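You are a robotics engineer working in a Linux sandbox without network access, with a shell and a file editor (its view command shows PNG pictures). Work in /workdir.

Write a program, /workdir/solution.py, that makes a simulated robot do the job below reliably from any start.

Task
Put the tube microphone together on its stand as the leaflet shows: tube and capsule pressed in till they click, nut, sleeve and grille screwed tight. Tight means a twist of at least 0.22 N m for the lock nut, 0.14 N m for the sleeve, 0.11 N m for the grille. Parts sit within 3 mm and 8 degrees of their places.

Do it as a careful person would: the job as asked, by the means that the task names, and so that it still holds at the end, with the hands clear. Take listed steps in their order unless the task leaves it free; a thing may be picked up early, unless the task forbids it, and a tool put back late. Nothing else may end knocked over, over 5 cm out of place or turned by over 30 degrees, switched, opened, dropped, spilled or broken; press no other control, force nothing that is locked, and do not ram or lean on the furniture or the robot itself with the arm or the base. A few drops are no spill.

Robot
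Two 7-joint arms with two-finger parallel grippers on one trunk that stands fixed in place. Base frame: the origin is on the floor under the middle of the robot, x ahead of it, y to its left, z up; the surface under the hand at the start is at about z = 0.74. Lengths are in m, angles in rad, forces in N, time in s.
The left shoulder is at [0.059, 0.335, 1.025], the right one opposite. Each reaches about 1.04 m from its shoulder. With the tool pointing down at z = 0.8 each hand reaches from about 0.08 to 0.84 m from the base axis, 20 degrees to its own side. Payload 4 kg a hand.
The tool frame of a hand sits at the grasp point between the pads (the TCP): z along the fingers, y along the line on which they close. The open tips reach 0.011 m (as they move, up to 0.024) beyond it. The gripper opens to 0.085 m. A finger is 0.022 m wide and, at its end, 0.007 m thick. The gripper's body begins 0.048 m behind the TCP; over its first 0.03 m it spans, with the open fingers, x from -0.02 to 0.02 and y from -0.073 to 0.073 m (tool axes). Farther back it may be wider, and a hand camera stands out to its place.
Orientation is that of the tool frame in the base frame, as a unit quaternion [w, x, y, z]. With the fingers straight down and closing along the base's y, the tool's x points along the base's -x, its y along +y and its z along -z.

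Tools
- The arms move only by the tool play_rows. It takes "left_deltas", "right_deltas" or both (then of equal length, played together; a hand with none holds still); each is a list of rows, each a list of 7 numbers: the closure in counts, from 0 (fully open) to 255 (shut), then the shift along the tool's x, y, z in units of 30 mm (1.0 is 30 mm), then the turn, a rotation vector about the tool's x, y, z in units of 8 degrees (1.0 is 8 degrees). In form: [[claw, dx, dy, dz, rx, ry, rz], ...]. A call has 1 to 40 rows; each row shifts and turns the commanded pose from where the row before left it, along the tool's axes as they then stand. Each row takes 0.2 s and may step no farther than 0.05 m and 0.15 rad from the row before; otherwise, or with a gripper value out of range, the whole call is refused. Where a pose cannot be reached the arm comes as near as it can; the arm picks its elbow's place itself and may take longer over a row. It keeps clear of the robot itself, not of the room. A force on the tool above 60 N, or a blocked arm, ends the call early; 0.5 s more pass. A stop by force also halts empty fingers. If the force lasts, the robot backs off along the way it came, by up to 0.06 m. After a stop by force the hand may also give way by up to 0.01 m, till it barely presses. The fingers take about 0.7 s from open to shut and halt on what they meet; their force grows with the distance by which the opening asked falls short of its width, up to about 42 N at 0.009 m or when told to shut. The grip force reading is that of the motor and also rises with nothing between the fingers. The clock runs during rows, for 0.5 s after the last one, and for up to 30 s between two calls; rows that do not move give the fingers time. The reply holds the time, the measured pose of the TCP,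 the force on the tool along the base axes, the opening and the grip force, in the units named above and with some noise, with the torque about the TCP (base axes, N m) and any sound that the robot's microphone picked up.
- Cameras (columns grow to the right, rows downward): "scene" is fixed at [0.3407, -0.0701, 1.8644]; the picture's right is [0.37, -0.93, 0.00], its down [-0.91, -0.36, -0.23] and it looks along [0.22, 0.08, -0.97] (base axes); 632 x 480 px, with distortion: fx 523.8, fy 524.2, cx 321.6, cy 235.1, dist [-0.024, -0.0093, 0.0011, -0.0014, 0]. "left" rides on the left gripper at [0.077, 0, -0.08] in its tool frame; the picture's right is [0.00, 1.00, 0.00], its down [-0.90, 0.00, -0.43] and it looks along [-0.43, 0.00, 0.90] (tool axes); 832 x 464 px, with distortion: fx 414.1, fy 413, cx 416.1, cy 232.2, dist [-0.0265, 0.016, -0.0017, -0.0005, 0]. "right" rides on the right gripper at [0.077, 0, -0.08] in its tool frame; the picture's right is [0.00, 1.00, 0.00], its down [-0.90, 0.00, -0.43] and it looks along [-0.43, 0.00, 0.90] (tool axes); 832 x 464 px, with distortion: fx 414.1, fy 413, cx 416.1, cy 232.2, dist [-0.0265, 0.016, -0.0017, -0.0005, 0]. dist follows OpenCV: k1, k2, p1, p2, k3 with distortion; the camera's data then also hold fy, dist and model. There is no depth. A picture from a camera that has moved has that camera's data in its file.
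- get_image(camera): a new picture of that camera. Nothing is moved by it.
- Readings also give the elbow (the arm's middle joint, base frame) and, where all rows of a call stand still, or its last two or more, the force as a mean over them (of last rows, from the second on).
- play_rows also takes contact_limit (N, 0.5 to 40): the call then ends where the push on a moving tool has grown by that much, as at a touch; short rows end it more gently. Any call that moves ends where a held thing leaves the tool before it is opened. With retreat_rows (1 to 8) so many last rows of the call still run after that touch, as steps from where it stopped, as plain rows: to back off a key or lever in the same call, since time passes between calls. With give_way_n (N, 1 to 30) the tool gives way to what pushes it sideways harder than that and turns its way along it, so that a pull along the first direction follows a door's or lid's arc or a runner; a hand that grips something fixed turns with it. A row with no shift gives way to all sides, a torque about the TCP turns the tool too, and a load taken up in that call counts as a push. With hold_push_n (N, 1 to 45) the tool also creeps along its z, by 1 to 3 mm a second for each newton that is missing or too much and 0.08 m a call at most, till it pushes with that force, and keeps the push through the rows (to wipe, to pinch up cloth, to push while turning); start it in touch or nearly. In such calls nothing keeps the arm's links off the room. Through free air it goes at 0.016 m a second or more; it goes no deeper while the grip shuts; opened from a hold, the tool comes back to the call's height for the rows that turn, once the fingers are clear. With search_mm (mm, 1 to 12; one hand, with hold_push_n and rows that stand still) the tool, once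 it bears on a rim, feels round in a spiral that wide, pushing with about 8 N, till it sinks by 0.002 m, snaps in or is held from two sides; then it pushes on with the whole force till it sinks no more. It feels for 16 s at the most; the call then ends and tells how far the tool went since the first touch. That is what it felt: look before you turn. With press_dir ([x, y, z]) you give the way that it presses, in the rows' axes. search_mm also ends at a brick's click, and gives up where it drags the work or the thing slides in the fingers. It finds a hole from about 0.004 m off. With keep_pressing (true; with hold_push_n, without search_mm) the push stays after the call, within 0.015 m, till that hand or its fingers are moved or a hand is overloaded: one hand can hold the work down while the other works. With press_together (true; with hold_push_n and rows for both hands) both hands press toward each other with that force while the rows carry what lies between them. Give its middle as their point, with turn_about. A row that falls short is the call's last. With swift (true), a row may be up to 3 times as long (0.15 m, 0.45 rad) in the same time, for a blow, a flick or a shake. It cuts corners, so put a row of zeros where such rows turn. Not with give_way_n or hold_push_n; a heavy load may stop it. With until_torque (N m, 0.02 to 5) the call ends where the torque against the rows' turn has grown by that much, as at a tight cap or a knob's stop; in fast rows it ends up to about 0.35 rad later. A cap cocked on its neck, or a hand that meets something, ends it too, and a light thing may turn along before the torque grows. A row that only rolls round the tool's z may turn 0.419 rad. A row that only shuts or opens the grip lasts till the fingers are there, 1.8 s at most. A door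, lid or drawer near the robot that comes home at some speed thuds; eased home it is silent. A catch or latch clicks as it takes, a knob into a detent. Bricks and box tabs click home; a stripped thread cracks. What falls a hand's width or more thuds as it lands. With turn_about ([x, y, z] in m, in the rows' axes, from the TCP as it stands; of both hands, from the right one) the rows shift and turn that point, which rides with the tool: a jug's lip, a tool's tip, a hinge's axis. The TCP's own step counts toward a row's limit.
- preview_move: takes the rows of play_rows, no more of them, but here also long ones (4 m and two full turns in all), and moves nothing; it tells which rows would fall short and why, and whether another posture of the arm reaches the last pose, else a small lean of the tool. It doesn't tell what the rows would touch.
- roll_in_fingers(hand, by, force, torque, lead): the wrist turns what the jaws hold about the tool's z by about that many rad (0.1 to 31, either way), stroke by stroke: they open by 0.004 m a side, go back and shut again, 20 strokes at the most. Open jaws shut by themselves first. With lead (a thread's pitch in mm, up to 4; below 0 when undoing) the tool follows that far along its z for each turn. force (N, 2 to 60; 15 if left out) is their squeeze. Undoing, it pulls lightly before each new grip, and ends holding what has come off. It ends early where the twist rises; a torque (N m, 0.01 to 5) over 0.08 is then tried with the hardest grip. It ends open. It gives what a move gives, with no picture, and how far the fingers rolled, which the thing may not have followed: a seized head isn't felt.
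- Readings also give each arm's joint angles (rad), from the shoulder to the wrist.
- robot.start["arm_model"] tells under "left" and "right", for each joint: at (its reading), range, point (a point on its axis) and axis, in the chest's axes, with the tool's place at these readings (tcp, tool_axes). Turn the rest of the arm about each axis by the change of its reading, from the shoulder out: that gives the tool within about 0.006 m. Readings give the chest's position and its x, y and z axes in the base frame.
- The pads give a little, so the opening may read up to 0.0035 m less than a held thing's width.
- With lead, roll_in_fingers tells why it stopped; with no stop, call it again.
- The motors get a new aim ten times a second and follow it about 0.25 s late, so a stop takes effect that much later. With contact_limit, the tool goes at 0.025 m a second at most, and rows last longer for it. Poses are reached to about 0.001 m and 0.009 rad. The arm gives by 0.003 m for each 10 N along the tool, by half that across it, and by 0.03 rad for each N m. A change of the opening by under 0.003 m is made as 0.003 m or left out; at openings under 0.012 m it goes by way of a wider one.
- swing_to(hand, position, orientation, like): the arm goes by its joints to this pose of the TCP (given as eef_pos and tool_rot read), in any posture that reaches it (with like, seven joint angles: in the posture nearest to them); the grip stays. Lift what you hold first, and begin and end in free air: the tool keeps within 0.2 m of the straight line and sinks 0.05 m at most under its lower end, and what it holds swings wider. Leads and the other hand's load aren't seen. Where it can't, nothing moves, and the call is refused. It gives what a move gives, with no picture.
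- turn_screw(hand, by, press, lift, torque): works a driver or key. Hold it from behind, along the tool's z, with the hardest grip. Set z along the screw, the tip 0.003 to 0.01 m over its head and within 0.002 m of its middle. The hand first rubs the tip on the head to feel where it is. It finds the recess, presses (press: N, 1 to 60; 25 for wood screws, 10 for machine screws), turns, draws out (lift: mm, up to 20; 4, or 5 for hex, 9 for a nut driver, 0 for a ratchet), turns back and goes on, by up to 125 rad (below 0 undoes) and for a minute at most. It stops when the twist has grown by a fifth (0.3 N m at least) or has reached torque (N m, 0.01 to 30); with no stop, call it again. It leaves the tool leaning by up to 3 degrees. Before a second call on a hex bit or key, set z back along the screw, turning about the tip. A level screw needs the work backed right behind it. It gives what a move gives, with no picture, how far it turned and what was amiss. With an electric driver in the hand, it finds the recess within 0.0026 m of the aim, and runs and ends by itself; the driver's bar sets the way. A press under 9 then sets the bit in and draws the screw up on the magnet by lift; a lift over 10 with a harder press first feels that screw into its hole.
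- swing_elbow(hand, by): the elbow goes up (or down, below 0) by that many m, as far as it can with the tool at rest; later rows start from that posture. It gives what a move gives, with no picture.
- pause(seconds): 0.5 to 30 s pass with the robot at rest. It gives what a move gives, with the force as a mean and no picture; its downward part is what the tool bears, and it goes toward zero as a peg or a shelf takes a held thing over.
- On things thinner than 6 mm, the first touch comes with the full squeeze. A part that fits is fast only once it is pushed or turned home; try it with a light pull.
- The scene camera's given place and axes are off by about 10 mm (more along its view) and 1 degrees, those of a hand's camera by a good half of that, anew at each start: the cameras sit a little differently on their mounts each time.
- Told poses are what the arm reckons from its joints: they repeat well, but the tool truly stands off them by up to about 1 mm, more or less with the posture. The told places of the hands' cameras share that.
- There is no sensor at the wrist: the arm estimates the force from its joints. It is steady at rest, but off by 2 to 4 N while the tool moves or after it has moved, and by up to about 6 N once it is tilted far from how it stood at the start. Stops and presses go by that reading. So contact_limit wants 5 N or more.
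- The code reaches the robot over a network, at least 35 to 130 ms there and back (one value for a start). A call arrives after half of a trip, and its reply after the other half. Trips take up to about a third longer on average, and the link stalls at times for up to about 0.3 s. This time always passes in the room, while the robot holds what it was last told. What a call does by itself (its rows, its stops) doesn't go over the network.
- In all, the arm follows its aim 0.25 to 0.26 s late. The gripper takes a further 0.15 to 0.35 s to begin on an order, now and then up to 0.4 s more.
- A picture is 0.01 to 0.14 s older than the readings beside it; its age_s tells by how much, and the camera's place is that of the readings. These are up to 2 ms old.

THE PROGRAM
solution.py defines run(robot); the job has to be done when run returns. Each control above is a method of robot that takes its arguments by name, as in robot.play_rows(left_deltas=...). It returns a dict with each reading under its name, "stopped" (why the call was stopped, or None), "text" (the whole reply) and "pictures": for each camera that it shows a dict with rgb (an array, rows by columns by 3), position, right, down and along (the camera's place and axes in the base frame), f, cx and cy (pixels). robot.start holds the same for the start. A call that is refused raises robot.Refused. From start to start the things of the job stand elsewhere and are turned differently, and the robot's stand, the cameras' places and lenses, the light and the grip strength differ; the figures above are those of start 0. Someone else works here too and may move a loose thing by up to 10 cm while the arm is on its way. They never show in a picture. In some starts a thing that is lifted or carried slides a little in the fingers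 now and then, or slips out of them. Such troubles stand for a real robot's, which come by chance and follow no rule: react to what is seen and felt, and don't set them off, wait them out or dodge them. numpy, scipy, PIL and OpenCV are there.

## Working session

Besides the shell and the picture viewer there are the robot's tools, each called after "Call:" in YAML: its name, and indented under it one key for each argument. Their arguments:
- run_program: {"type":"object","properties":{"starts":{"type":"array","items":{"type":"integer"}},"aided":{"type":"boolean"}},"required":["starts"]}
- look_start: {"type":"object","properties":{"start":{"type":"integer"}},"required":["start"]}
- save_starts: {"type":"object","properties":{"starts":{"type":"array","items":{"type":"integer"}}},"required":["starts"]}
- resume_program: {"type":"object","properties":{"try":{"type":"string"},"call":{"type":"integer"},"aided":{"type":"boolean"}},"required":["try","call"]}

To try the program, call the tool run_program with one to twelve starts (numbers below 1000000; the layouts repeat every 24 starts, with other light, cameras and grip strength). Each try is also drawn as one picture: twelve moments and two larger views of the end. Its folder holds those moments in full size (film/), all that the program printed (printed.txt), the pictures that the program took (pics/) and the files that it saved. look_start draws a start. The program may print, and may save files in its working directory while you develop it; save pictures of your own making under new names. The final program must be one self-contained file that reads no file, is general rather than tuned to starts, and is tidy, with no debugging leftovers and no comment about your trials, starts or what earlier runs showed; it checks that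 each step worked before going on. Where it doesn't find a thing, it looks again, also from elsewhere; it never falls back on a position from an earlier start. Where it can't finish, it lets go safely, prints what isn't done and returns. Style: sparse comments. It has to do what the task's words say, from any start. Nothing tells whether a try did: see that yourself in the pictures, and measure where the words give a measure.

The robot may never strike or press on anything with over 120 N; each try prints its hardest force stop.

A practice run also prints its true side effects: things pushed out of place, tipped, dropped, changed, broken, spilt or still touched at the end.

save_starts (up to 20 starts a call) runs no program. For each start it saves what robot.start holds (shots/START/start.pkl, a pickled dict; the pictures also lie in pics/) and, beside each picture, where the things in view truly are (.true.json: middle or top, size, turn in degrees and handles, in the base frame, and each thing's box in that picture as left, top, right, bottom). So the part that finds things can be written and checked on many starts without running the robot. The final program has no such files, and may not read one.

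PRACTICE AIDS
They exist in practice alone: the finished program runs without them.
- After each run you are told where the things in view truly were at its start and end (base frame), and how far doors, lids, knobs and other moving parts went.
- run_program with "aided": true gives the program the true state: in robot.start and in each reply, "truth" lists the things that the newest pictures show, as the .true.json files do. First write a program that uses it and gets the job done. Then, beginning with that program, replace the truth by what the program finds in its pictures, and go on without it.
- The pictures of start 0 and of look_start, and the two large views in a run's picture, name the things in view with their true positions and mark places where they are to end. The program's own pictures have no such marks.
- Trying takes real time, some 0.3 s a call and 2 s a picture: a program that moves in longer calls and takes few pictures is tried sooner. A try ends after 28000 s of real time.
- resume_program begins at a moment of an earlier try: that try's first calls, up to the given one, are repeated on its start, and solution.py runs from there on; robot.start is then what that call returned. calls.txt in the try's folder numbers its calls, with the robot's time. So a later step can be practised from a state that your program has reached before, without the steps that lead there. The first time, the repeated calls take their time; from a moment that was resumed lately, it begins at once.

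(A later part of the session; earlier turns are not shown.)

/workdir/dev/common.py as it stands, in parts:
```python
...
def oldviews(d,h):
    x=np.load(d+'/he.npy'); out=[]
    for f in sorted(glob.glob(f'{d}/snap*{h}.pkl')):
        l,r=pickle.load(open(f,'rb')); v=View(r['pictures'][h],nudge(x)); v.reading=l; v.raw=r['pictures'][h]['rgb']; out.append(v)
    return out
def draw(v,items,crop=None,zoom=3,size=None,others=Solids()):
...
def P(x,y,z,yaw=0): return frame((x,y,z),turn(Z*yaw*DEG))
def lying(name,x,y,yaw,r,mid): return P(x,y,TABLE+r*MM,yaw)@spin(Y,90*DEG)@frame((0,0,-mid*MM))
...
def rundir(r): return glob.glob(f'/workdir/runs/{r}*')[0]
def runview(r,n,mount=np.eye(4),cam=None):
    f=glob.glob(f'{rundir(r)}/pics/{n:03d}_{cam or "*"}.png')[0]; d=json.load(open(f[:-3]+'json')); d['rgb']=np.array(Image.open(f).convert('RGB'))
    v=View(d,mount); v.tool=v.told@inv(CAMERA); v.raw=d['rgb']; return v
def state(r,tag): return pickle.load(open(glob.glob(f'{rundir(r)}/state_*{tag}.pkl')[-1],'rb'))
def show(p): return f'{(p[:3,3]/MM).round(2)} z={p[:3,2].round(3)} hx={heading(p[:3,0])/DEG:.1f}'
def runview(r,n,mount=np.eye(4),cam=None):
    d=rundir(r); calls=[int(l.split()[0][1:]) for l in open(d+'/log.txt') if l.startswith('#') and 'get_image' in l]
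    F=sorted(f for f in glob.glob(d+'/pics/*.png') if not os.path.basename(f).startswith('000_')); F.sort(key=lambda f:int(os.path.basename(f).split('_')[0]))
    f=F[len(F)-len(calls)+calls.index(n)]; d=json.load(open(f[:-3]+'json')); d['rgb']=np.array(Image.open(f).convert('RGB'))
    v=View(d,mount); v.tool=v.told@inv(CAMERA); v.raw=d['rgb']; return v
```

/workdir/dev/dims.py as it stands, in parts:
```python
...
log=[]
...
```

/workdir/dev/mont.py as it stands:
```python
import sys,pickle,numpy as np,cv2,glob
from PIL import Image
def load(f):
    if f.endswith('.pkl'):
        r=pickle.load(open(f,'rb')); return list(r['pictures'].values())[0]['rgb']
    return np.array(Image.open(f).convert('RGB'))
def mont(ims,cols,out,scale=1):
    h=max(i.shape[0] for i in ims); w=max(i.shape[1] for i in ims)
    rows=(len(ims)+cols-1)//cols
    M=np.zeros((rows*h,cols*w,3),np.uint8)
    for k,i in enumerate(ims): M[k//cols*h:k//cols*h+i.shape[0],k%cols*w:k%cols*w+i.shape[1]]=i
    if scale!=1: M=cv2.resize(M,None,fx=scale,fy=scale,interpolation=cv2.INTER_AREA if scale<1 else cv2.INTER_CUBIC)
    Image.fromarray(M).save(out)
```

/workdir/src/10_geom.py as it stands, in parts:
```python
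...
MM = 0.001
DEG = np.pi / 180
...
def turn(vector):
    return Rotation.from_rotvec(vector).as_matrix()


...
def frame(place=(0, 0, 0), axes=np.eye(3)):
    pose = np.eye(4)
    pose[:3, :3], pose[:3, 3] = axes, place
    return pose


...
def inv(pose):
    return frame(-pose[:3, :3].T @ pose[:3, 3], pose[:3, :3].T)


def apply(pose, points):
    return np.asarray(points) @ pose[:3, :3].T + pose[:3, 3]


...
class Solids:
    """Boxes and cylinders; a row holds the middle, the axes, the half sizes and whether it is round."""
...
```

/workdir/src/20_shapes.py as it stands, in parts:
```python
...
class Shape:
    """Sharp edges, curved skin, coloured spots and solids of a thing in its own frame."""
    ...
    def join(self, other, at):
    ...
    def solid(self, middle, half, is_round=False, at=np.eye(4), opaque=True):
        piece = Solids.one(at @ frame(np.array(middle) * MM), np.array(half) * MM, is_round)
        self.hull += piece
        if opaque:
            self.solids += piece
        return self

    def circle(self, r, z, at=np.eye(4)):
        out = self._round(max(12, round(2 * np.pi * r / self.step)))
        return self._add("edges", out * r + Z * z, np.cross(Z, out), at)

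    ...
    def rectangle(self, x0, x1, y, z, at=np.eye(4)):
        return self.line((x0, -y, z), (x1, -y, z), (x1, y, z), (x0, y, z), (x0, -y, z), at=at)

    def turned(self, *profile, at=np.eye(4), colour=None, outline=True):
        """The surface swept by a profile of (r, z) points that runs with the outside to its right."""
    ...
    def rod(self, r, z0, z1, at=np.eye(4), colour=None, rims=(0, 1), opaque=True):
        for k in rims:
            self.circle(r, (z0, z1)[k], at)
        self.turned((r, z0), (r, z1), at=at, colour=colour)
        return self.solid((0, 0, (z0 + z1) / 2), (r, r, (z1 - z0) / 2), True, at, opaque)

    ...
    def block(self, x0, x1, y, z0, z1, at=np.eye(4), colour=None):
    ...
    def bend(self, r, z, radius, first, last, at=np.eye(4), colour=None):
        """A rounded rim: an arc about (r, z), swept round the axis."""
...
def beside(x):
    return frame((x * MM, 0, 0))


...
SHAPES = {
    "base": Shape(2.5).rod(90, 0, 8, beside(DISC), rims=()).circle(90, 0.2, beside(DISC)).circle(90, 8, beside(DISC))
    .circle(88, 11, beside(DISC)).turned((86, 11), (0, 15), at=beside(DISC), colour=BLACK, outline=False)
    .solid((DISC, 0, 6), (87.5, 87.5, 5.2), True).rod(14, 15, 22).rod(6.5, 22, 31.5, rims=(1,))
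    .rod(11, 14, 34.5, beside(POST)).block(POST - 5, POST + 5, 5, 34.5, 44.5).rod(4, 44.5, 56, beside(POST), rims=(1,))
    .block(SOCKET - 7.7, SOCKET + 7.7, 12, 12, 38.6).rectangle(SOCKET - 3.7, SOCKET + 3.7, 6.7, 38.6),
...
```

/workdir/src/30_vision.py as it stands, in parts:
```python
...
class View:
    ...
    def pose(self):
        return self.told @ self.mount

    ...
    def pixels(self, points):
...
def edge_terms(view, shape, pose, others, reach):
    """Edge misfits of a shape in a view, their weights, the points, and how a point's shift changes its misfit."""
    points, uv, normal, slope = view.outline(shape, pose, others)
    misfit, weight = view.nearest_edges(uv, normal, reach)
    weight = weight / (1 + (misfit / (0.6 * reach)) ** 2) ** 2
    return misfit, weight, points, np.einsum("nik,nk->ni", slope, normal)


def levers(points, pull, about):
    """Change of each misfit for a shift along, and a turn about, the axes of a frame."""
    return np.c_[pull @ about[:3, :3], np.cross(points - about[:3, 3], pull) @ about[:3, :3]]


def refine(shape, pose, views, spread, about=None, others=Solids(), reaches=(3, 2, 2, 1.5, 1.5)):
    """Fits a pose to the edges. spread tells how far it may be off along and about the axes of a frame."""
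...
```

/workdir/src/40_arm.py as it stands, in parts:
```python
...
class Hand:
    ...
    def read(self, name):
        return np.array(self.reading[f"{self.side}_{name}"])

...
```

Call:
resume_program:
  try: "007_start18"
  call: 92
  aided: true

```text
start 18: the program ran to its end; ended at 340 s after 19 calls; force stops 0; side effects: none; picture: runs/010_start18/film.png
truly, at the start (base frame, m): stand base middle [0.481, 0.147, 0.768], turned 90.0 degrees; rubber ring middle [0.583, 0.336, 0.745], turned -36.0 degrees; shock mount middle [0.707, 0.264, 0.751], turned -177.0 degrees; microphone body middle [0.722, 0.466, 0.763], turned 0.0 degrees; pop filter middle [0.639, -0.171, 0.851], turned -77.0 degrees; lock nut middle [0.492, 0.519, 0.749], turned 47.0 degrees; vacuum tube middle [0.456, -0.269, 0.75], turned -164.0 degrees; sleeve middle [0.632, 0.021, 0.763], turned -127.0 degrees; capsule middle [0.716, 0.095, 0.752], turned 42.0 degrees; grille middle [0.44, -0.028, 0.763], turned 126.0 degrees; parts holder middle [0.571, -0.187, 0.752], turned -77.0 degrees
truly, at the end (base frame, m): stand base middle [0.481, 0.147, 0.768], turned 90.0 degrees; shock mount middle [0.478, 0.146, 0.787], turned 90.0 degrees; microphone body middle [0.722, 0.466, 0.763], turned 0.0 degrees; pop filter middle [0.639, -0.171, 0.851], turned -77.0 degrees; lock nut middle [0.429, 0.146, 0.797], turned -23.0 degrees; vacuum tube middle [0.456, -0.269, 0.75], turned -164.0 degrees; sleeve middle [0.632, 0.021, 0.763], turned -127.0 degrees; capsule middle [0.716, 0.095, 0.752], turned 42.0 degrees; grille middle [0.44, -0.028, 0.763], turned 126.0 degrees; parts holder middle [0.571, -0.187, 0.752], turned -77.0 degrees; microphone leaflet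 middle [0.884, 0.095, 0.873], turned -90.0 degrees
 -0.  ] t=150.9 pos=[0.4289, 0.1457, 0.8244] F=[-0.3, 0.7, 0.5] T=[-0.06, -0.03, 0.1] w=0.0404 g=0.1
#98 play_rows 1 rows claw 135 sum [ 0.   -0.02  0.03 -0.    0.01  0.01] t=151.7 pos=[0.4288, 0.1466, 0.8231] F=[-0.9, 0.7, 0.2] T=[-0.08, -0.15, 0.09] w=0.0404 g=0.1
#99 play_rows 1 rows claw 135 sum [ 0.    0.01 -0.   -0.    0.    0.  ] t=152.4 pos=[0.4288, 0.1466, 0.823] F=[-0.9, 0.8, 0.2] T=[-0.09, -0.14, 0.09] w=0.0404 g=0.1
#100 play_rows 1 rows claw 135 sum [ 0.    0.01 -0.01 -0.    0.    0.  ] t=153.2 pos=[0.4293, 0.1455, 0.823] F=[-1.5, 1.1, -0.4] T=[-0.12, -0.22, 0.08] w=0.0404 g=0.1
#101 play_rows 1 rows claw 135 sum [-0.01 -0.01 -0.01 -0.    0.    0.  ] t=154.0 pos=[0.429, 0.1468, 0.8229] F=[-1.3, 0.2, -0.4] T=[0.01, -0.21, 0.08] w=0.0404 g=0.0
#102 pause seconds=0.5 t=155.0
checkpoint nut_on at call 102
#103 play_rows 1 rows claw 150 sum [0. 0. 0. 0. 0. 0.] t=156.2 pos=[0.4291, 0.1467, 0.823] F=[-1.3, 0.1, -0.4] T=[0.03, -0.21, 0.08] w=0.0356 g=0.1
#104 roll_in_fingers left by=20 force=25 torque=0.3 lead=1.25 t=222.7 pos=[0.4291, 0.1463, 0.8209] F=[-0.3, -0.3, -1.4] T=[0.01, 0.0, 0.06] w=0.0412 g=0.0 | ['fingers rolled: 16.755', 'strokes: 6'] ['fingers rolled', 'strokes']
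#105 get_image left
TRUTH stand base [0.481, 0.147, 0.768] yaw 90.0 tilt 0 ft [0.74, 0.796]; lock nut [0.429, 0.146, 0.802] yaw 105.0 tilt 0 ft [0.793, 0.811];
#106 play_rows 1 rows claw 150 sum [0. 0. 0. 0. 0. 0.] t=223.9 pos=[0.4291, 0.1463, 0.8209] F=[-0.1, -0.5, -1.3] T=[0.05, 0.04, 0.06] w=0.0352 g=0.0
#107 roll_in_fingers left by=20 force=25 torque=0.3 lead=1.25 t=284.6 pos=[0.4286, 0.1463, 0.8197] F=[0.6, -2.2, -0.6] T=[0.27, 0.12, -0.02] w=0.0412 g=0.1 | ['fingers rolled: 12.566', 'strokes: 5'] ['fingers rolled', 'strokes']
#108 get_image left
TRUTH stand base [0.481, 0.147, 0.768] yaw 90.0 tilt 0 ft [0.74, 0.796]; lock nut [0.429, 0.146, 0.799] yaw 104.0 tilt 0 ft [0.79, 0.808];
#109 play_rows 1 rows claw 150 sum [0. 0. 0. 0. 0. 0.] t=285.9 pos=[0.4286, 0.1463, 0.8197] F=[0.6, -2.3, -0.8] T=[0.29, 0.13, -0.02] w=0.0352 g=0.0
#110 roll_in_fingers left by=20 force=25 torque=0.3 lead=1.25 t=340.3 pos=[0.4288, 0.1456, 0.8184] F=[-0.5, -0.5, 0.3] T=[0.02, -0.12, 0.03] w=0.0412 g=0.1 | ['fingers rolled: 8.308', 'strokes: 5', 'stopped: the twist at the wrist rose to the torque asked for'] ['fingers rolled', 'strokes']
#111 get_image left
TRUTH stand base [0.481, 0.147, 0.768] yaw 90.0 tilt 0 ft [0.74, 0.796]; lock nut [0.429, 0.146, 0.797] yaw -23.0 tilt 0 ft [0.788, 0.806];
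```

```bash
cd /workdir; cat dev/dims.py | head -40; cat > /tmp/t.py <<'E'
exec(open('/workdir/dev/common.py').read())
s=state('007','hover_nut'); ml,mr=[h['mount'] for h in s['hands']]
b=P(.4935,.149,.7408,180)
v=runview('009',130,mr)
rig=Shape().join(SHAPES['base'],np.eye(4)).join(SHAPES['mount'],frame((0,0,.0345))).join(SHAPES['ring'],frame((0,0,.026)))
ims=[draw(v,[(rig,b)],crop=(330,60,260,200),zoom=4)]
for n in (3,5,7):
    try:
        x=runview('007',n,mr)
    except ValueError: continue
calls=[int(l.split()[0][1:]) for l in open(rundir('007')+'/log.txt') if l.startswith('#') and 'get_image' in l]; print(calls)
x=runview('007',calls[2],mr); c=x.pixels(b[:3,3]); ims.append(draw(x,[(SHAPES['base'],P(.493,.1487,.7414,180))],crop=(c[0]-130,c[1]-100,260,200),zoom=4))
x=runview('007',calls[5],ml); c=x.pixels(b[:3,3]); ims.append(draw(x,[(SHAPES['base'],P(.4941,.1473,.7405,-179.7))],crop=(c[0]-130,c[1]-100,260,200),zoom=4))
mont(ims,2,'pics/a.png')
E
python3 /tmp/t.py
```

```text
exec(open('/workdir/dev/common.py').read())
log=[]
_add=Shape._add
def add(self,name,points,ways,at,*extra):
    n0=len(getattr(self,name)); _add(self,name,points,ways,at,*extra)
    if name!='spots': self.__dict__.setdefault('log',[]).append((name,n0,len(getattr(self,name)),at,points.reshape(-1,3),ways.reshape(-1,3)))
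    return self
src=open('/workdir/src/20_shapes.py').read()
Shape._add=add
exec(src[src.index('def beside'):])
from scipy.spatial import cKDTree
def dims(name,sets):
    s=SHAPES[name]; groups={}; pts=[]; gid=[]; dirs=[]
    for kind,a,b,at,p,w in s.log:
        r=np.hypot(p[:,0],p[:,1]); out=unit(p*[1,1,0])@at[:3,:3].T; ax=np.tile(at[:3,2],(len(p),1)); ex=np.tile(at[:3,0],(len(p),1))
        rows=getattr(s,kind)[a:b]
        if kind=='edges' and np.ptp(w,axis=0).max()>0.5: key=('circle',round(at[0,3]*1000),round(r[0],1),round(p[0,2],1),'dr dz dx'); D=[out,ax,ex]
        elif kind=='edges': key=('line',tuple(np.round(p.mean(0),1).tolist()),'xyz'[np.abs(w[0]).argmax()]); D=[np.tile(e,(len(p),1)) for e in np.eye(3)]
        elif len(p)==60: key=('skin',round(at[0,3]*1000),round(r[0],1) if abs(w[0,2])<0.01 else 'cone','dr dz dx'); D=[out,ax,ex]
        else: key=('bend','dR dz dtube'); D=[out,ax,rows[:,3:]]
        g=groups.setdefault(key,len(groups)); pts.append(rows[:,:3]); gid+= [g]*len(p); dirs.append(np.stack(D,1))
    tree=cKDTree(np.vstack(pts)); gid=np.array(gid); dirs=np.vstack(dirs); G=len(groups)
    H=np.zeros((G,3,3)); B=np.zeros((G,3)); W=np.zeros(G); N=np.zeros(G); ims=[]
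    for views,pose,spread in sets:
        pose,sup=refine(s,pose,views,spread,reaches=(6,4,3,2,2,1.5,1.5))
        print(name,'pose',pose[:3,3],np.degrees(heading(pose[:3,0])).round(2),pose[:3,2],'support',round(sup,2))
        for v in views:
            m,w,p,pull=edge_terms(v,s,pose,Solids(),3.5)
            k=tree.query(apply(inv(pose),p))[1]; L=np.einsum('nij,nj->ni',dirs[k],pull@pose[:3,:3])*MM
            np.add.at(H,gid[k],w[:,None,None]*L[:,:,None]*L[:,None]); np.add.at(B,gid[k],(w*m)[:,None]*L); np.add.at(W,gid[k],w); np.add.at(N,gid[k],1)
            ims.append(draw(v,[(s,pose)],size=380))
    for key,g in groups.items():
        if W[g]>8 and key[0]!='line': print('  ',*key,np.linalg.solve(H[g]+2*np.eye(3),B[g]).round(1),'w %.2f'%(W[g]/N[g]))
    return ims
A=oldviews('runs/005_start18','left'); Bv=oldviews('runs/006_start0','right')
up=[.003,.003,.001,0,0,.03]; ly=[.003,.003,.001,0,0,.03]
jobs={'base':[(A[:10],P(.493,.147,.74,180),up),(Bv[4:7],P(.68,.024,.74,169+90)@beside(-12),up)],
'mount':[(A[10:16],P(.707,.264,.74,-87)@beside(-15.5),up)],'body':[(A[16:19],P(.722,.466,.74),up)],'ring':[(A[19:21],P(.583,.336,.74),up)],'nut':[(A[21:23],P(.492,.519,.74),up)],
'tube':[(Bv[7:11],lying('',.52,-.154,16,10.5,28.5),ly)],'capsule':[(Bv[7:11],lying('',.541,-.2,71,12,14.5),ly)],'grille':[(Bv[11:14],lying('',.524,.059,101,23,29),ly)],'sleeve':[(Bv[14:18],lying('',.694,-.308,126,23,43),ly)],
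'filter':[(Bv[19:24],P(.763,-.168,.744,-4),up)],'holder':[(Bv[18:22],P(.763,-.168,.74,-4),up)]}
[3, 5, 7, 11, 13, 15, 19, 21, 30, 34, 44, 46, 48, 58, 62, 70, 72, 74, 84, 88]
```

View /workdir/pics/a.png

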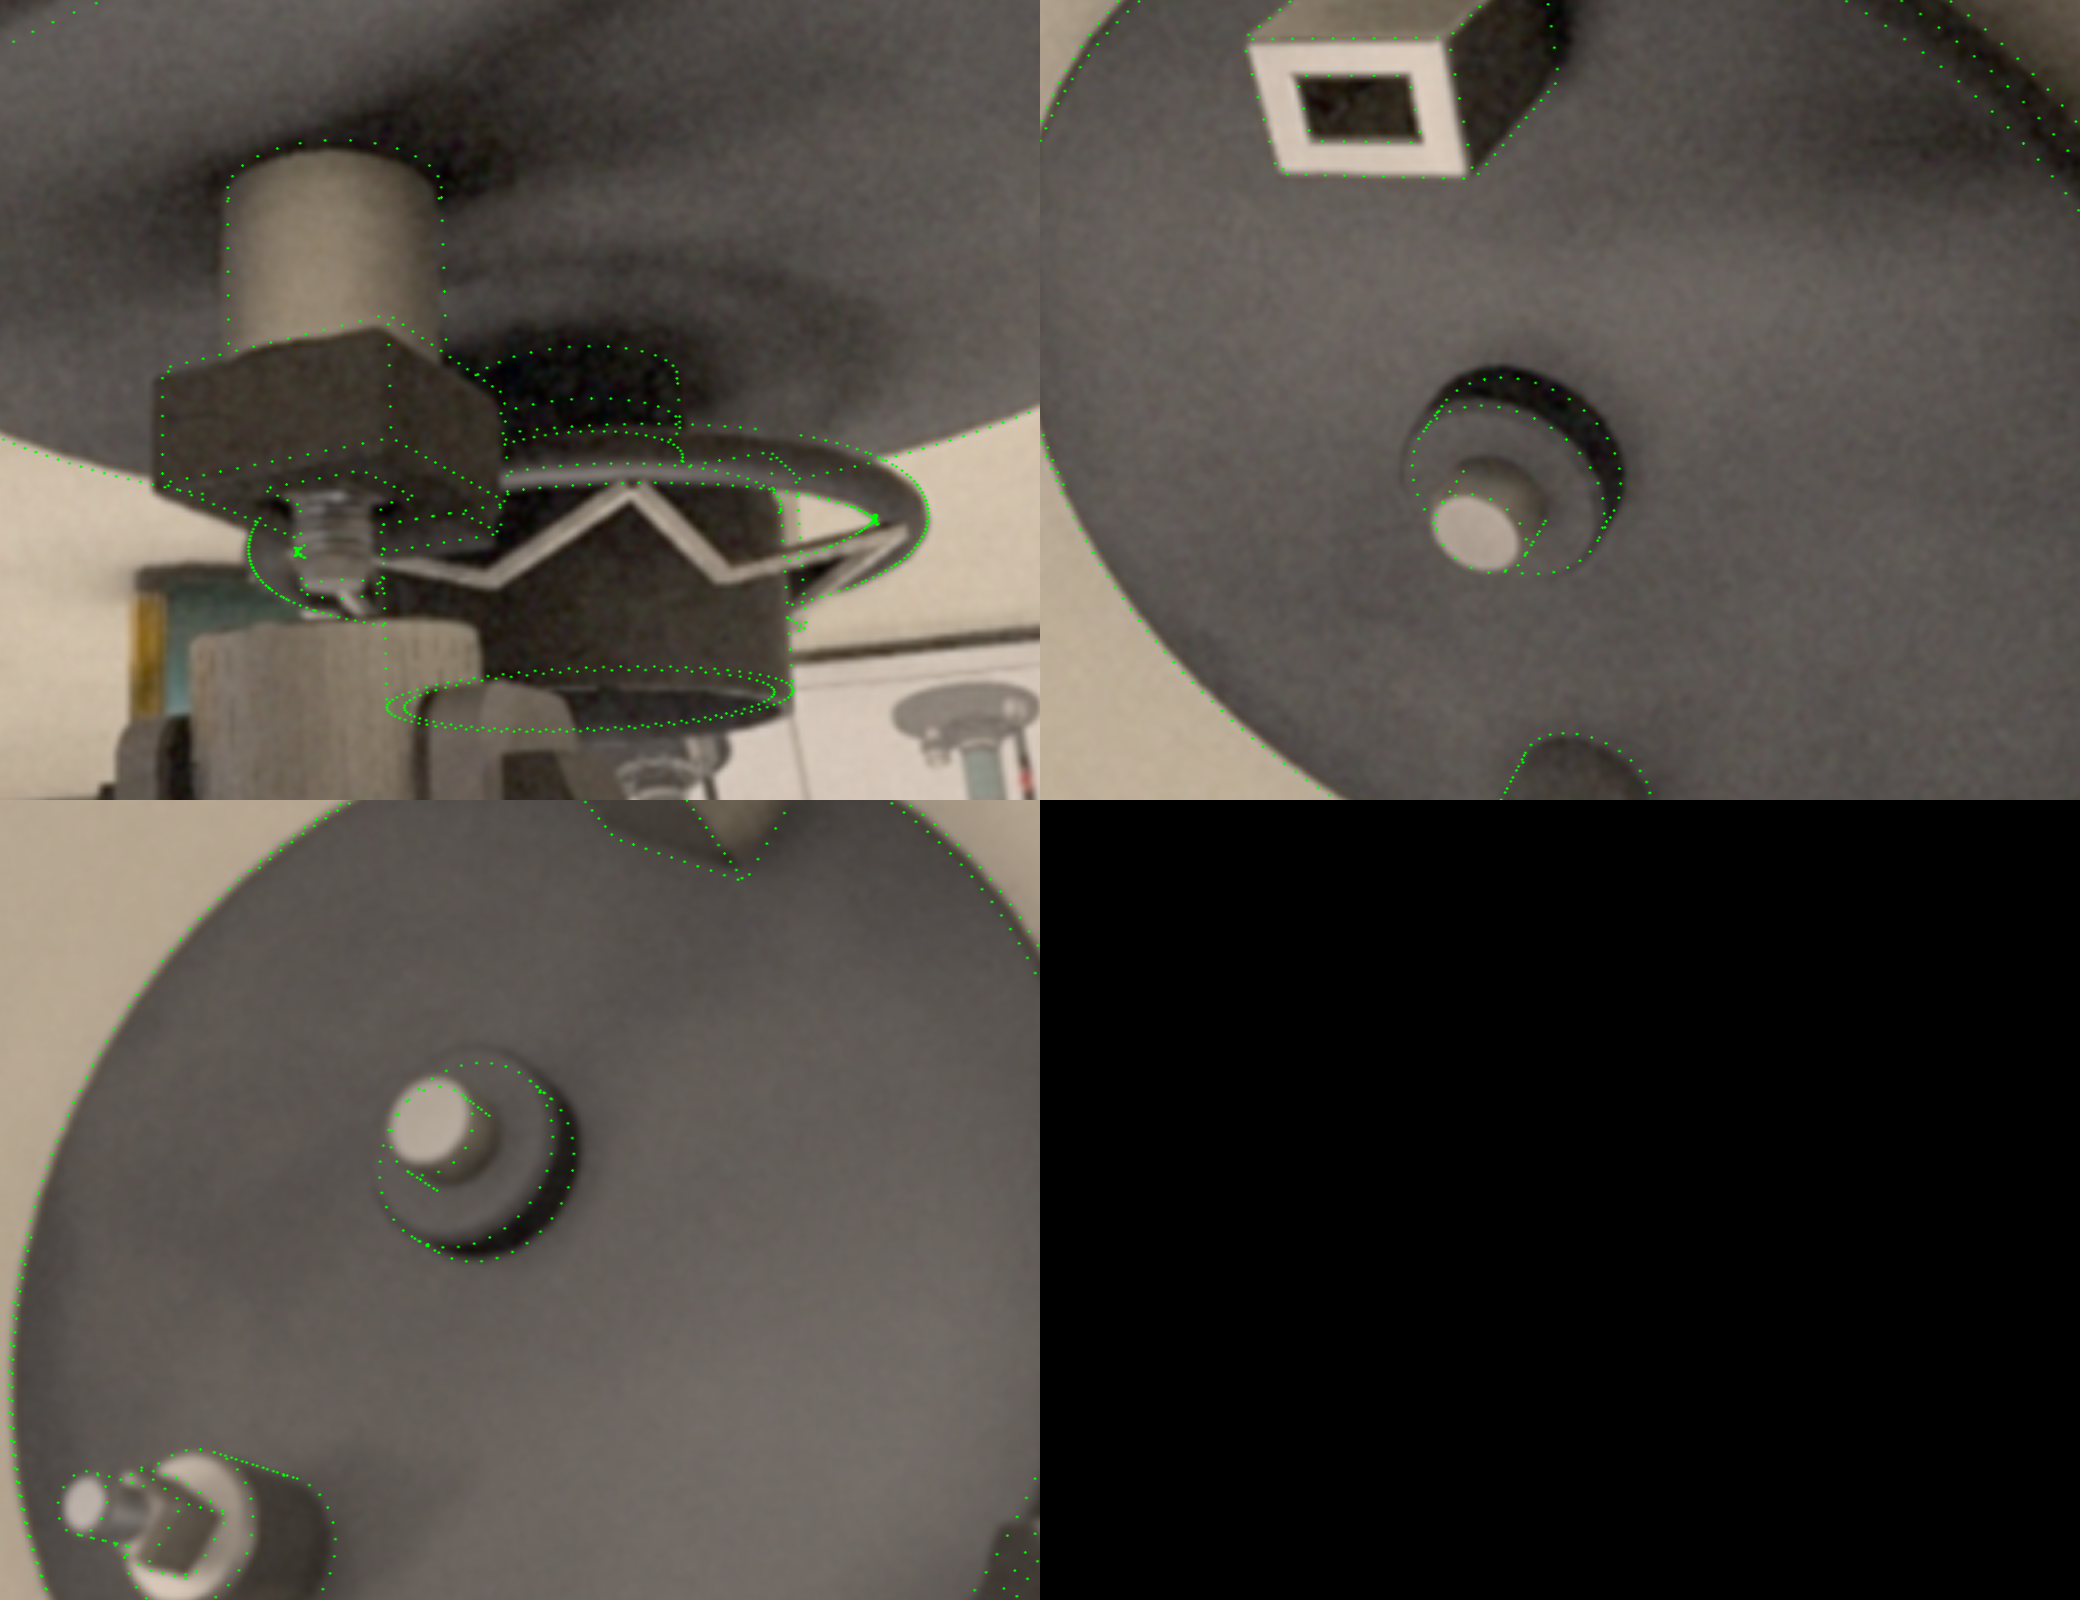

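```bash
cd /workdir; cat > dev/fitdims.py <<'E'
# joint fit of shape parameters and poses: make(params)->Shape with fixed topology
exec(open('/workdir/dev/common.py').read())
from scipy.spatial import cKDTree
def fitdims(make,P0,free,sets,reaches=(4,3,2.5,2,2,1.5,1.5),out='pics/a.png',size=400,cols=5,crop=None):
    Pm=dict(P0); sets=[list(s) for s in sets]; n=len(free)
    for reach in reaches:
        s=make(**Pm); base=np.vstack([s.edges[:,:3],s.skin[:,:3]]); tree=cKDTree(base); D=[]
        for k in free:
            for e in (1e-4,-1e-4):
                q=make(**{**Pm,k:Pm[k]+e}); b=np.vstack([q.edges[:,:3],q.skin[:,:3]])
                if b.shape==base.shape: break
            D.append((b-base)/e)
        D=np.array(D); N=n+6*len(sets); H=np.zeros((N,N)); g=np.zeros(N); H[:n,:n]=np.eye(n)/2**2; g[:n]=[(P0[k]-Pm[k])/2**2 for k in free]
        for i,(views,pose,spread,*rest) in enumerate(sets):
            sl=slice(n+6*i,n+6*i+6); spread=np.array(spread); H[sl,sl]+=np.eye(6)
            for v in views:
                m,w,p,pull=edge_terms(v,s,pose,rest[0] if rest else Solids(),reach)
                k=tree.query(apply(inv(pose),p))[1]; L=np.zeros((len(m),N))
                L[:,:n]=np.einsum('pnj,nj->np',D[:,k],pull@pose[:3,:3]); L[:,sl]=levers(p,pull,frame(pose[:3,3]))*spread
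                H+=(L.T*w)@L; g+=(L.T*w)@m
        x=np.linalg.solve(H,g); sd=np.sqrt(np.diag(np.linalg.inv(H)))
        for k,d in zip(free,x): Pm[k]+=d
        for i,S in enumerate(sets):
            st=x[n+6*i:n+6*i+6]*S[2]; S[1]=frame(S[1][:3,3]+st[:3],turn(st[3:])@S[1][:3,:3])
    print(' '.join(f'{k}={Pm[k]:.2f}({d:.2f})' for k,d in zip(free,sd)))
    s=make(**Pm)
    for S in sets: print('   ',show(S[1]),round(refine(s,S[1],S[0],[1e-6]*6,reaches=(1.5,),others=S[3] if len(S)>3 else Solids())[1],3))
    ims=[draw(v,[(s,S[1])],size=size,crop=crop and crop(v,S[1])) for S in sets for v in S[0]]
    mont(ims[:cols*3],cols,out)
    return Pm
E
cat > /tmp/t.py <<'E'
exec(open('/workdir/dev/fitdims.py').read())
def make(R,h0,h1,R2,h2,dx,br,bz0,bz,sr,sz,px,pr,pz0,pz,q,qz,tr,tz,sx,sa,sb,sz0,sz1,ha,hb):
    return (Shape(2.5).rod(R,0,h1,beside(dx),rims=()).circle(R,h0,beside(dx)).circle(R,h1,beside(dx)).circle(R2,h2,beside(dx))
    .solid((dx,0,6),(87.5,87.5,5.2),True).rod(br,bz0,bz).rod(sr,bz,sz).rod(pr,pz0,pz,beside(px)).block(px-q,px+q,q,pz,qz).rod(tr,qz,tz,beside(px),rims=(1,))
    .block(sx-sa,sx+sa,sb,sz0,sz1).rectangle(sx-ha,sx+ha,hb,sz1))
P0=dict(R=90,h0=.2,h1=8,R2=88,h2=11,dx=13,br=15,bz0=15,bz=26,sr=6.5,sz=34,px=65,pr=11,pz0=14,pz=36,q=5,qz=46,tr=4,tz=56,sx=-61,sa=7.7,sb=12,sz0=13,sz1=39,ha=3.7,hb=6.7)
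A=oldviews('runs/005_start18','left'); Bv=oldviews('runs/006_start0','right'); up=[.001,.001,.0003,0,0,.01]
sets=[(A[:10],P(.494,.147,.74,180),up),(Bv[4:7],P(.68,.024,.74,169+90)@beside(-13),up)]
crop=lambda v,p:(*(v.pixels(p[:3,3]+[0,0,.03])-110),220,220)
Q=fitdims(make,P0,list(P0),sets,size=480,cols=4,crop=crop)
E
python3 /tmp/t.py
```

```text
R=89.78(0.02) h0=1.69(0.22) h1=8.94(0.20) R2=89.50(0.03) h2=9.61(0.20) dx=12.96(0.04) br=15.14(0.03) bz0=16.24(0.22) bz=24.54(0.22) sr=6.15(0.03) sz=33.57(0.22) px=65.00(0.05) pr=10.00(0.04) pz0=13.96(0.35) pz=35.88(0.22) q=4.98(0.04) qz=45.36(0.27) tr=3.41(0.07) tz=55.83(0.23) sx=-61.00(0.06) sa=7.72(0.05) sb=11.67(0.06) sz0=15.35(0.27) sz1=38.94(0.21) ha=3.50(0.09) hb=6.71(0.12)
    [494.93 147.29 739.84] z=[0. 0. 1.] hx=-179.6 0.506
    [681.88  37.28 740.51] z=[0. 0. 1.] hx=-100.7 0.418
```

View /workdir/pics/a.png

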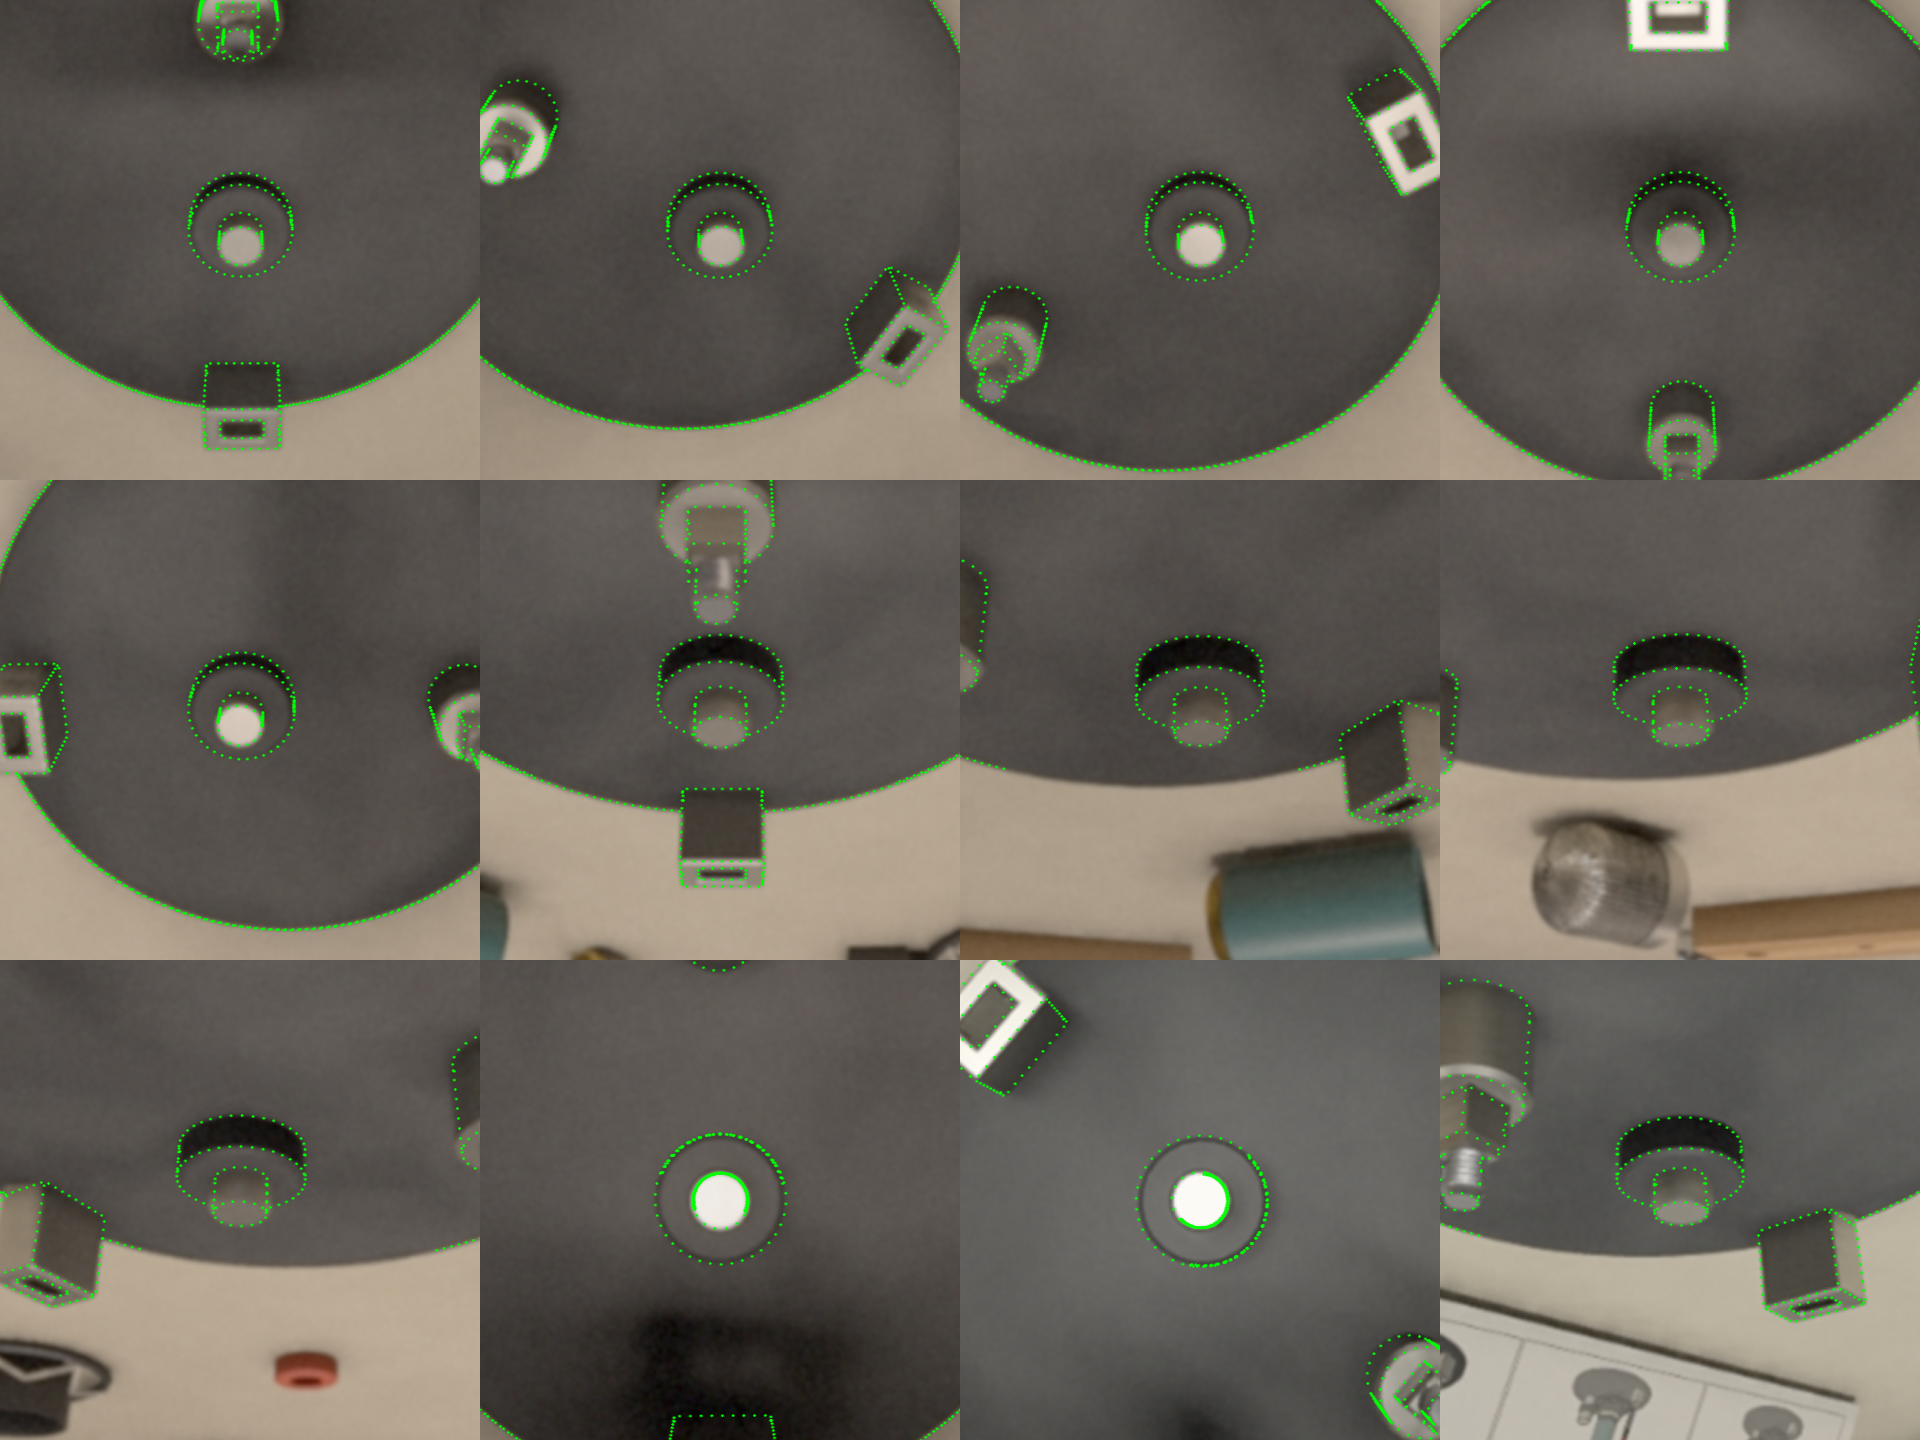

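```bash
cd /workdir; cat > /tmp/t.py <<'E'
exec(open('/workdir/dev/fitdims.py').read())
A=oldviews('runs/005_start18','left'); Bv=oldviews('runs/006_start0','right'); up=[.002,.002,.0003,0,0,.02]; ly=[.002,.002,.0004,0,0,.02]
s=state('007','hover_nut'); ml,mr=[h['mount'] for h in s['hands']]
from PIL import Image
outs=[]
def go(name,make,P0,sets,**k):
    print(name); fitdims(make,P0,list(P0),sets,size=330,cols=6,out='/tmp/o.png',**k); outs.append(np.array(Image.open('/tmp/o.png'))[:330])
def mount(R,z0,h,ri,hr,hz,hp,px,l,ly,lz0,lz,q,aw,az):
    return (Shape().rod(R,z0,h).circle(ri,h).bend(hr,hz,hp,-180,180).block(px-l,px+l,ly,lz0,lz).rectangle(px-q,px+q,q,lz).rectangle(px-q,px+q,q,lz0).block(41,px-l,aw,lz0,az))
go('mount',mount,dict(R=26.3,z0=0,h=24.5,ri=24,hr=41,hz=3.5,hp=3.2,px=65,l=12.6,ly=12.6,lz0=0,lz=11.8,q=5.6,aw=7,az=11.7),[(A[10:16],P(.707,.264,.74,-87)@beside(-16),up)])
def body(R,z0,b0,b1,h,br,bz0,bz1,tr,tz,hr):
    return Shape().rod(R,z0,b0).rod(R,b0,b1,rims=(1,)).rod(R,b1,h,rims=(1,)).rod(br,bz0,bz1).circle(tr,tz).circle(hr,tz).solid((0,0,40),(17.5,17.5,5.5),True)
go('body',body,dict(R=23,z0=0,b0=29,b1=33,h=35,br=19.5,bz0=36.5,bz1=43.5,tr=17.8,tz=46,hr=6.5),[(A[16:19],P(.722,.466,.74),up)])
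def ring(R,z0,z1,ri,h): return Shape(1.5).rod(R,z0,z1).circle(ri,h).circle(ri,0)
go('ring',ring,dict(R=14.1,z0=.4,z1=9.5,ri=7.4,h=10),[(A[19:21],P(.583,.336,.74),up),([runview('007',n,ml) for n in (19,21)],P(.5834,.3364,.7405),up)])
def nut(R,z0,z1,rt,h): return Shape(1.5).rod(R,z0,z1).circle(rt,h).solid((0,0,17),(12.8,12.8,.8),True)
go('nut',nut,dict(R=14,z0=.3,z1=16.5,rt=13,h=18),[(A[21:23],P(.492,.519,.74),up),([runview('007',n,ml) for n in (72,74)],P(.4933,.5197,.74),up)])
def tube(pr,R,g0,g1,ir,i0,i1,cr,cz,tr,tz):
    return Shape(1.5).rod(pr,0,15,rims=(),opaque=False).rod(R,g0,g1,rims=(0,),opaque=False).rod(ir,i0,i1).turned((cr,cz),(tr,tz)).circle(cr,cz).circle(tr,tz)
go('tube',tube,dict(pr=5.5,R=10.5,g0=9,g1=46,ir=6,i0=16.5,i1=38.5,cr=9.6,cz=46,tr=6.6,tz=53),[(Bv[7:11],lying('',.52,-.154,16,10.5,28.5),ly)])
def capsule(pr,p0,R,z0,b0,b1,z1): return Shape(1.5).rod(pr,p0,6).rod(R,z0,b0).rod(R,b0,b1,rims=(1,)).rod(R,b1,z1,rims=(1,))
go('capsule',capsule,dict(pr=3.7,p0=1,R=12,z0=7,b0=19,b1=22,z1=28),[(Bv[7:11],lying('',.541,-.2,71,12,14.5),ly)])
def grille(R,z0,z1,ri,R2,dz,dr): return Shape().rod(R,z0,z1).circle(ri,z0).rod(R2,z1,dz,rims=()).bend(R2-dr,dz,dr,0,90).solid((0,0,46),(17,17,7),True)
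go('grille',grille,dict(R=23,z0=0,z1=12,ri=20.2,R2=22.8,dz=40,dr=17.8),[(Bv[11:14],lying('',.524,.059,101,23,29),ly)])
def sleeve(R,z0,z1,ri,br,b1,tr,tz,hr): return Shape().rod(R,z0,z1).circle(ri,z0).rod(br,z1,b1,rims=(1,)).circle(tr,tz).circle(hr,tz).solid((0,0,82),(17.5,17.5,3.5),True)
go('sleeve',sleeve,dict(R=23,z0=0,z1=77.5,ri=20,br=19.5,b1=84,tr=17.8,tz=86,hr=4.2),[(Bv[14:18],lying('',.694,-.308,126,23,43),ly)])
def filt(a,b,t,sr,s1,cz,R,r):
    S=frame((0,0,cz*MM),turn(Y*90*DEG)); return Shape(3).block(-a,a,b,20,t).rod(sr,t,s1,rims=(0,)).bend(R,0,r,-180,180,S).solid((0,0,0),(44,44,1),True,S)
go('filter',filt,dict(a=3,b=6,t=40,sr=6.1,s1=120,cz=165,R=43,r=3.9),[(Bv[19:24],P(.763,-.168,.744,-4),[.002,.002,.0003,.01,.01,.03])])
mont(outs,1,'pics/a.png',0.75)
E
python3 /tmp/t.py
```

```text
mount
R=26.92(0.04) z0=-0.31(0.30) h=25.51(0.29) ri=25.35(0.04) hr=41.76(0.02) hz=2.64(0.29) hp=2.79(0.02) px=65.07(0.07) l=12.65(0.07) ly=12.84(0.05) lz0=0.01(0.31) lz=11.39(0.29) q=5.98(0.08) aw=6.71(0.09) az=11.44(0.33)
    [706.75 280.25 739.81] z=[0. 0. 1.] hx=-86.6 0.316
body
R=23.02(0.05) z0=-0.26(0.31) b0=29.42(0.30) b1=33.15(0.30) h=35.32(0.30) br=19.49(0.06) bz0=36.93(0.31) bz1=43.38(0.32) tr=18.16(0.06) tz=45.32(0.29) hr=6.58(0.11)
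    [722.24 466.64 740.12] z=[0. 0. 1.] hx=-0.3 0.318
ring
R=14.47(0.04) z0=0.31(0.31) z1=8.70(0.29) ri=7.41(0.06) h=9.68(0.30)
    [583.43 336.23 739.86] z=[0. 0. 1.] hx=0.1 0.448
    [583.6  336.33 740.45] z=[0. 0. 1.] hx=0.0 0.459
nut
R=13.12(0.05) z0=-0.88(0.35) z1=17.16(0.33) rt=13.05(0.05) h=17.49(0.29)
    [492.89 519.72 740.12] z=[0. 0. 1.] hx=-0.1 0.283
    [493.08 519.25 739.64] z=[0. 0. 1.] hx=-0.2 0.506
tube
pr=5.14(0.06) R=10.37(0.04) g0=9.75(0.80) g1=46.22(1.65) ir=5.69(0.08) i0=15.75(0.79) i1=38.75(0.79) cr=10.79(0.10) cz=45.53(0.79) tr=8.01(0.11) tz=52.60(0.79)
    [ 492.77 -162.14  750.78] z=[0.961 0.278 0.   ] hx=16.1 0.239
capsule
pr=3.65(0.12) p0=0.29(0.25) R=11.93(0.04) z0=7.55(0.22) b0=20.04(0.22) b1=20.05(0.22) z1=28.06(0.23)
    [ 536.75 -213.11  752.41] z=[0.339 0.941 0.   ] hx=70.2 0.266
grille
R=23.00(0.05) z0=0.10(1.00) z1=12.21(1.01) ri=20.27(0.06) R2=22.68(0.05) dz=39.69(1.03) dr=18.23(0.46)
    [529.51  31.08 763.  ] z=[-0.192  0.981  0.   ] hx=101.0 0.506
sleeve
R=22.91(0.04) z0=0.14(0.90) z1=77.17(0.90) ri=22.63(0.10) br=19.53(0.10) b1=84.23(0.90) tr=18.22(0.13) tz=85.98(0.90) hr=4.32(0.23)
    [ 719.57 -341.26  763.1 ] z=[-0.591  0.807  0.   ] hx=126.2 0.354
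filter
a=3.03(0.16) b=6.15(0.12) t=41.11(0.27) sr=6.30(0.04) s1=120.22(1.89) cz=165.61(0.21) R=42.88(0.11) r=4.14(0.09)
    [ 763.91 -166.69  743.89] z=[-0.004 -0.001  1.   ] hx=-4.0 0.529
```

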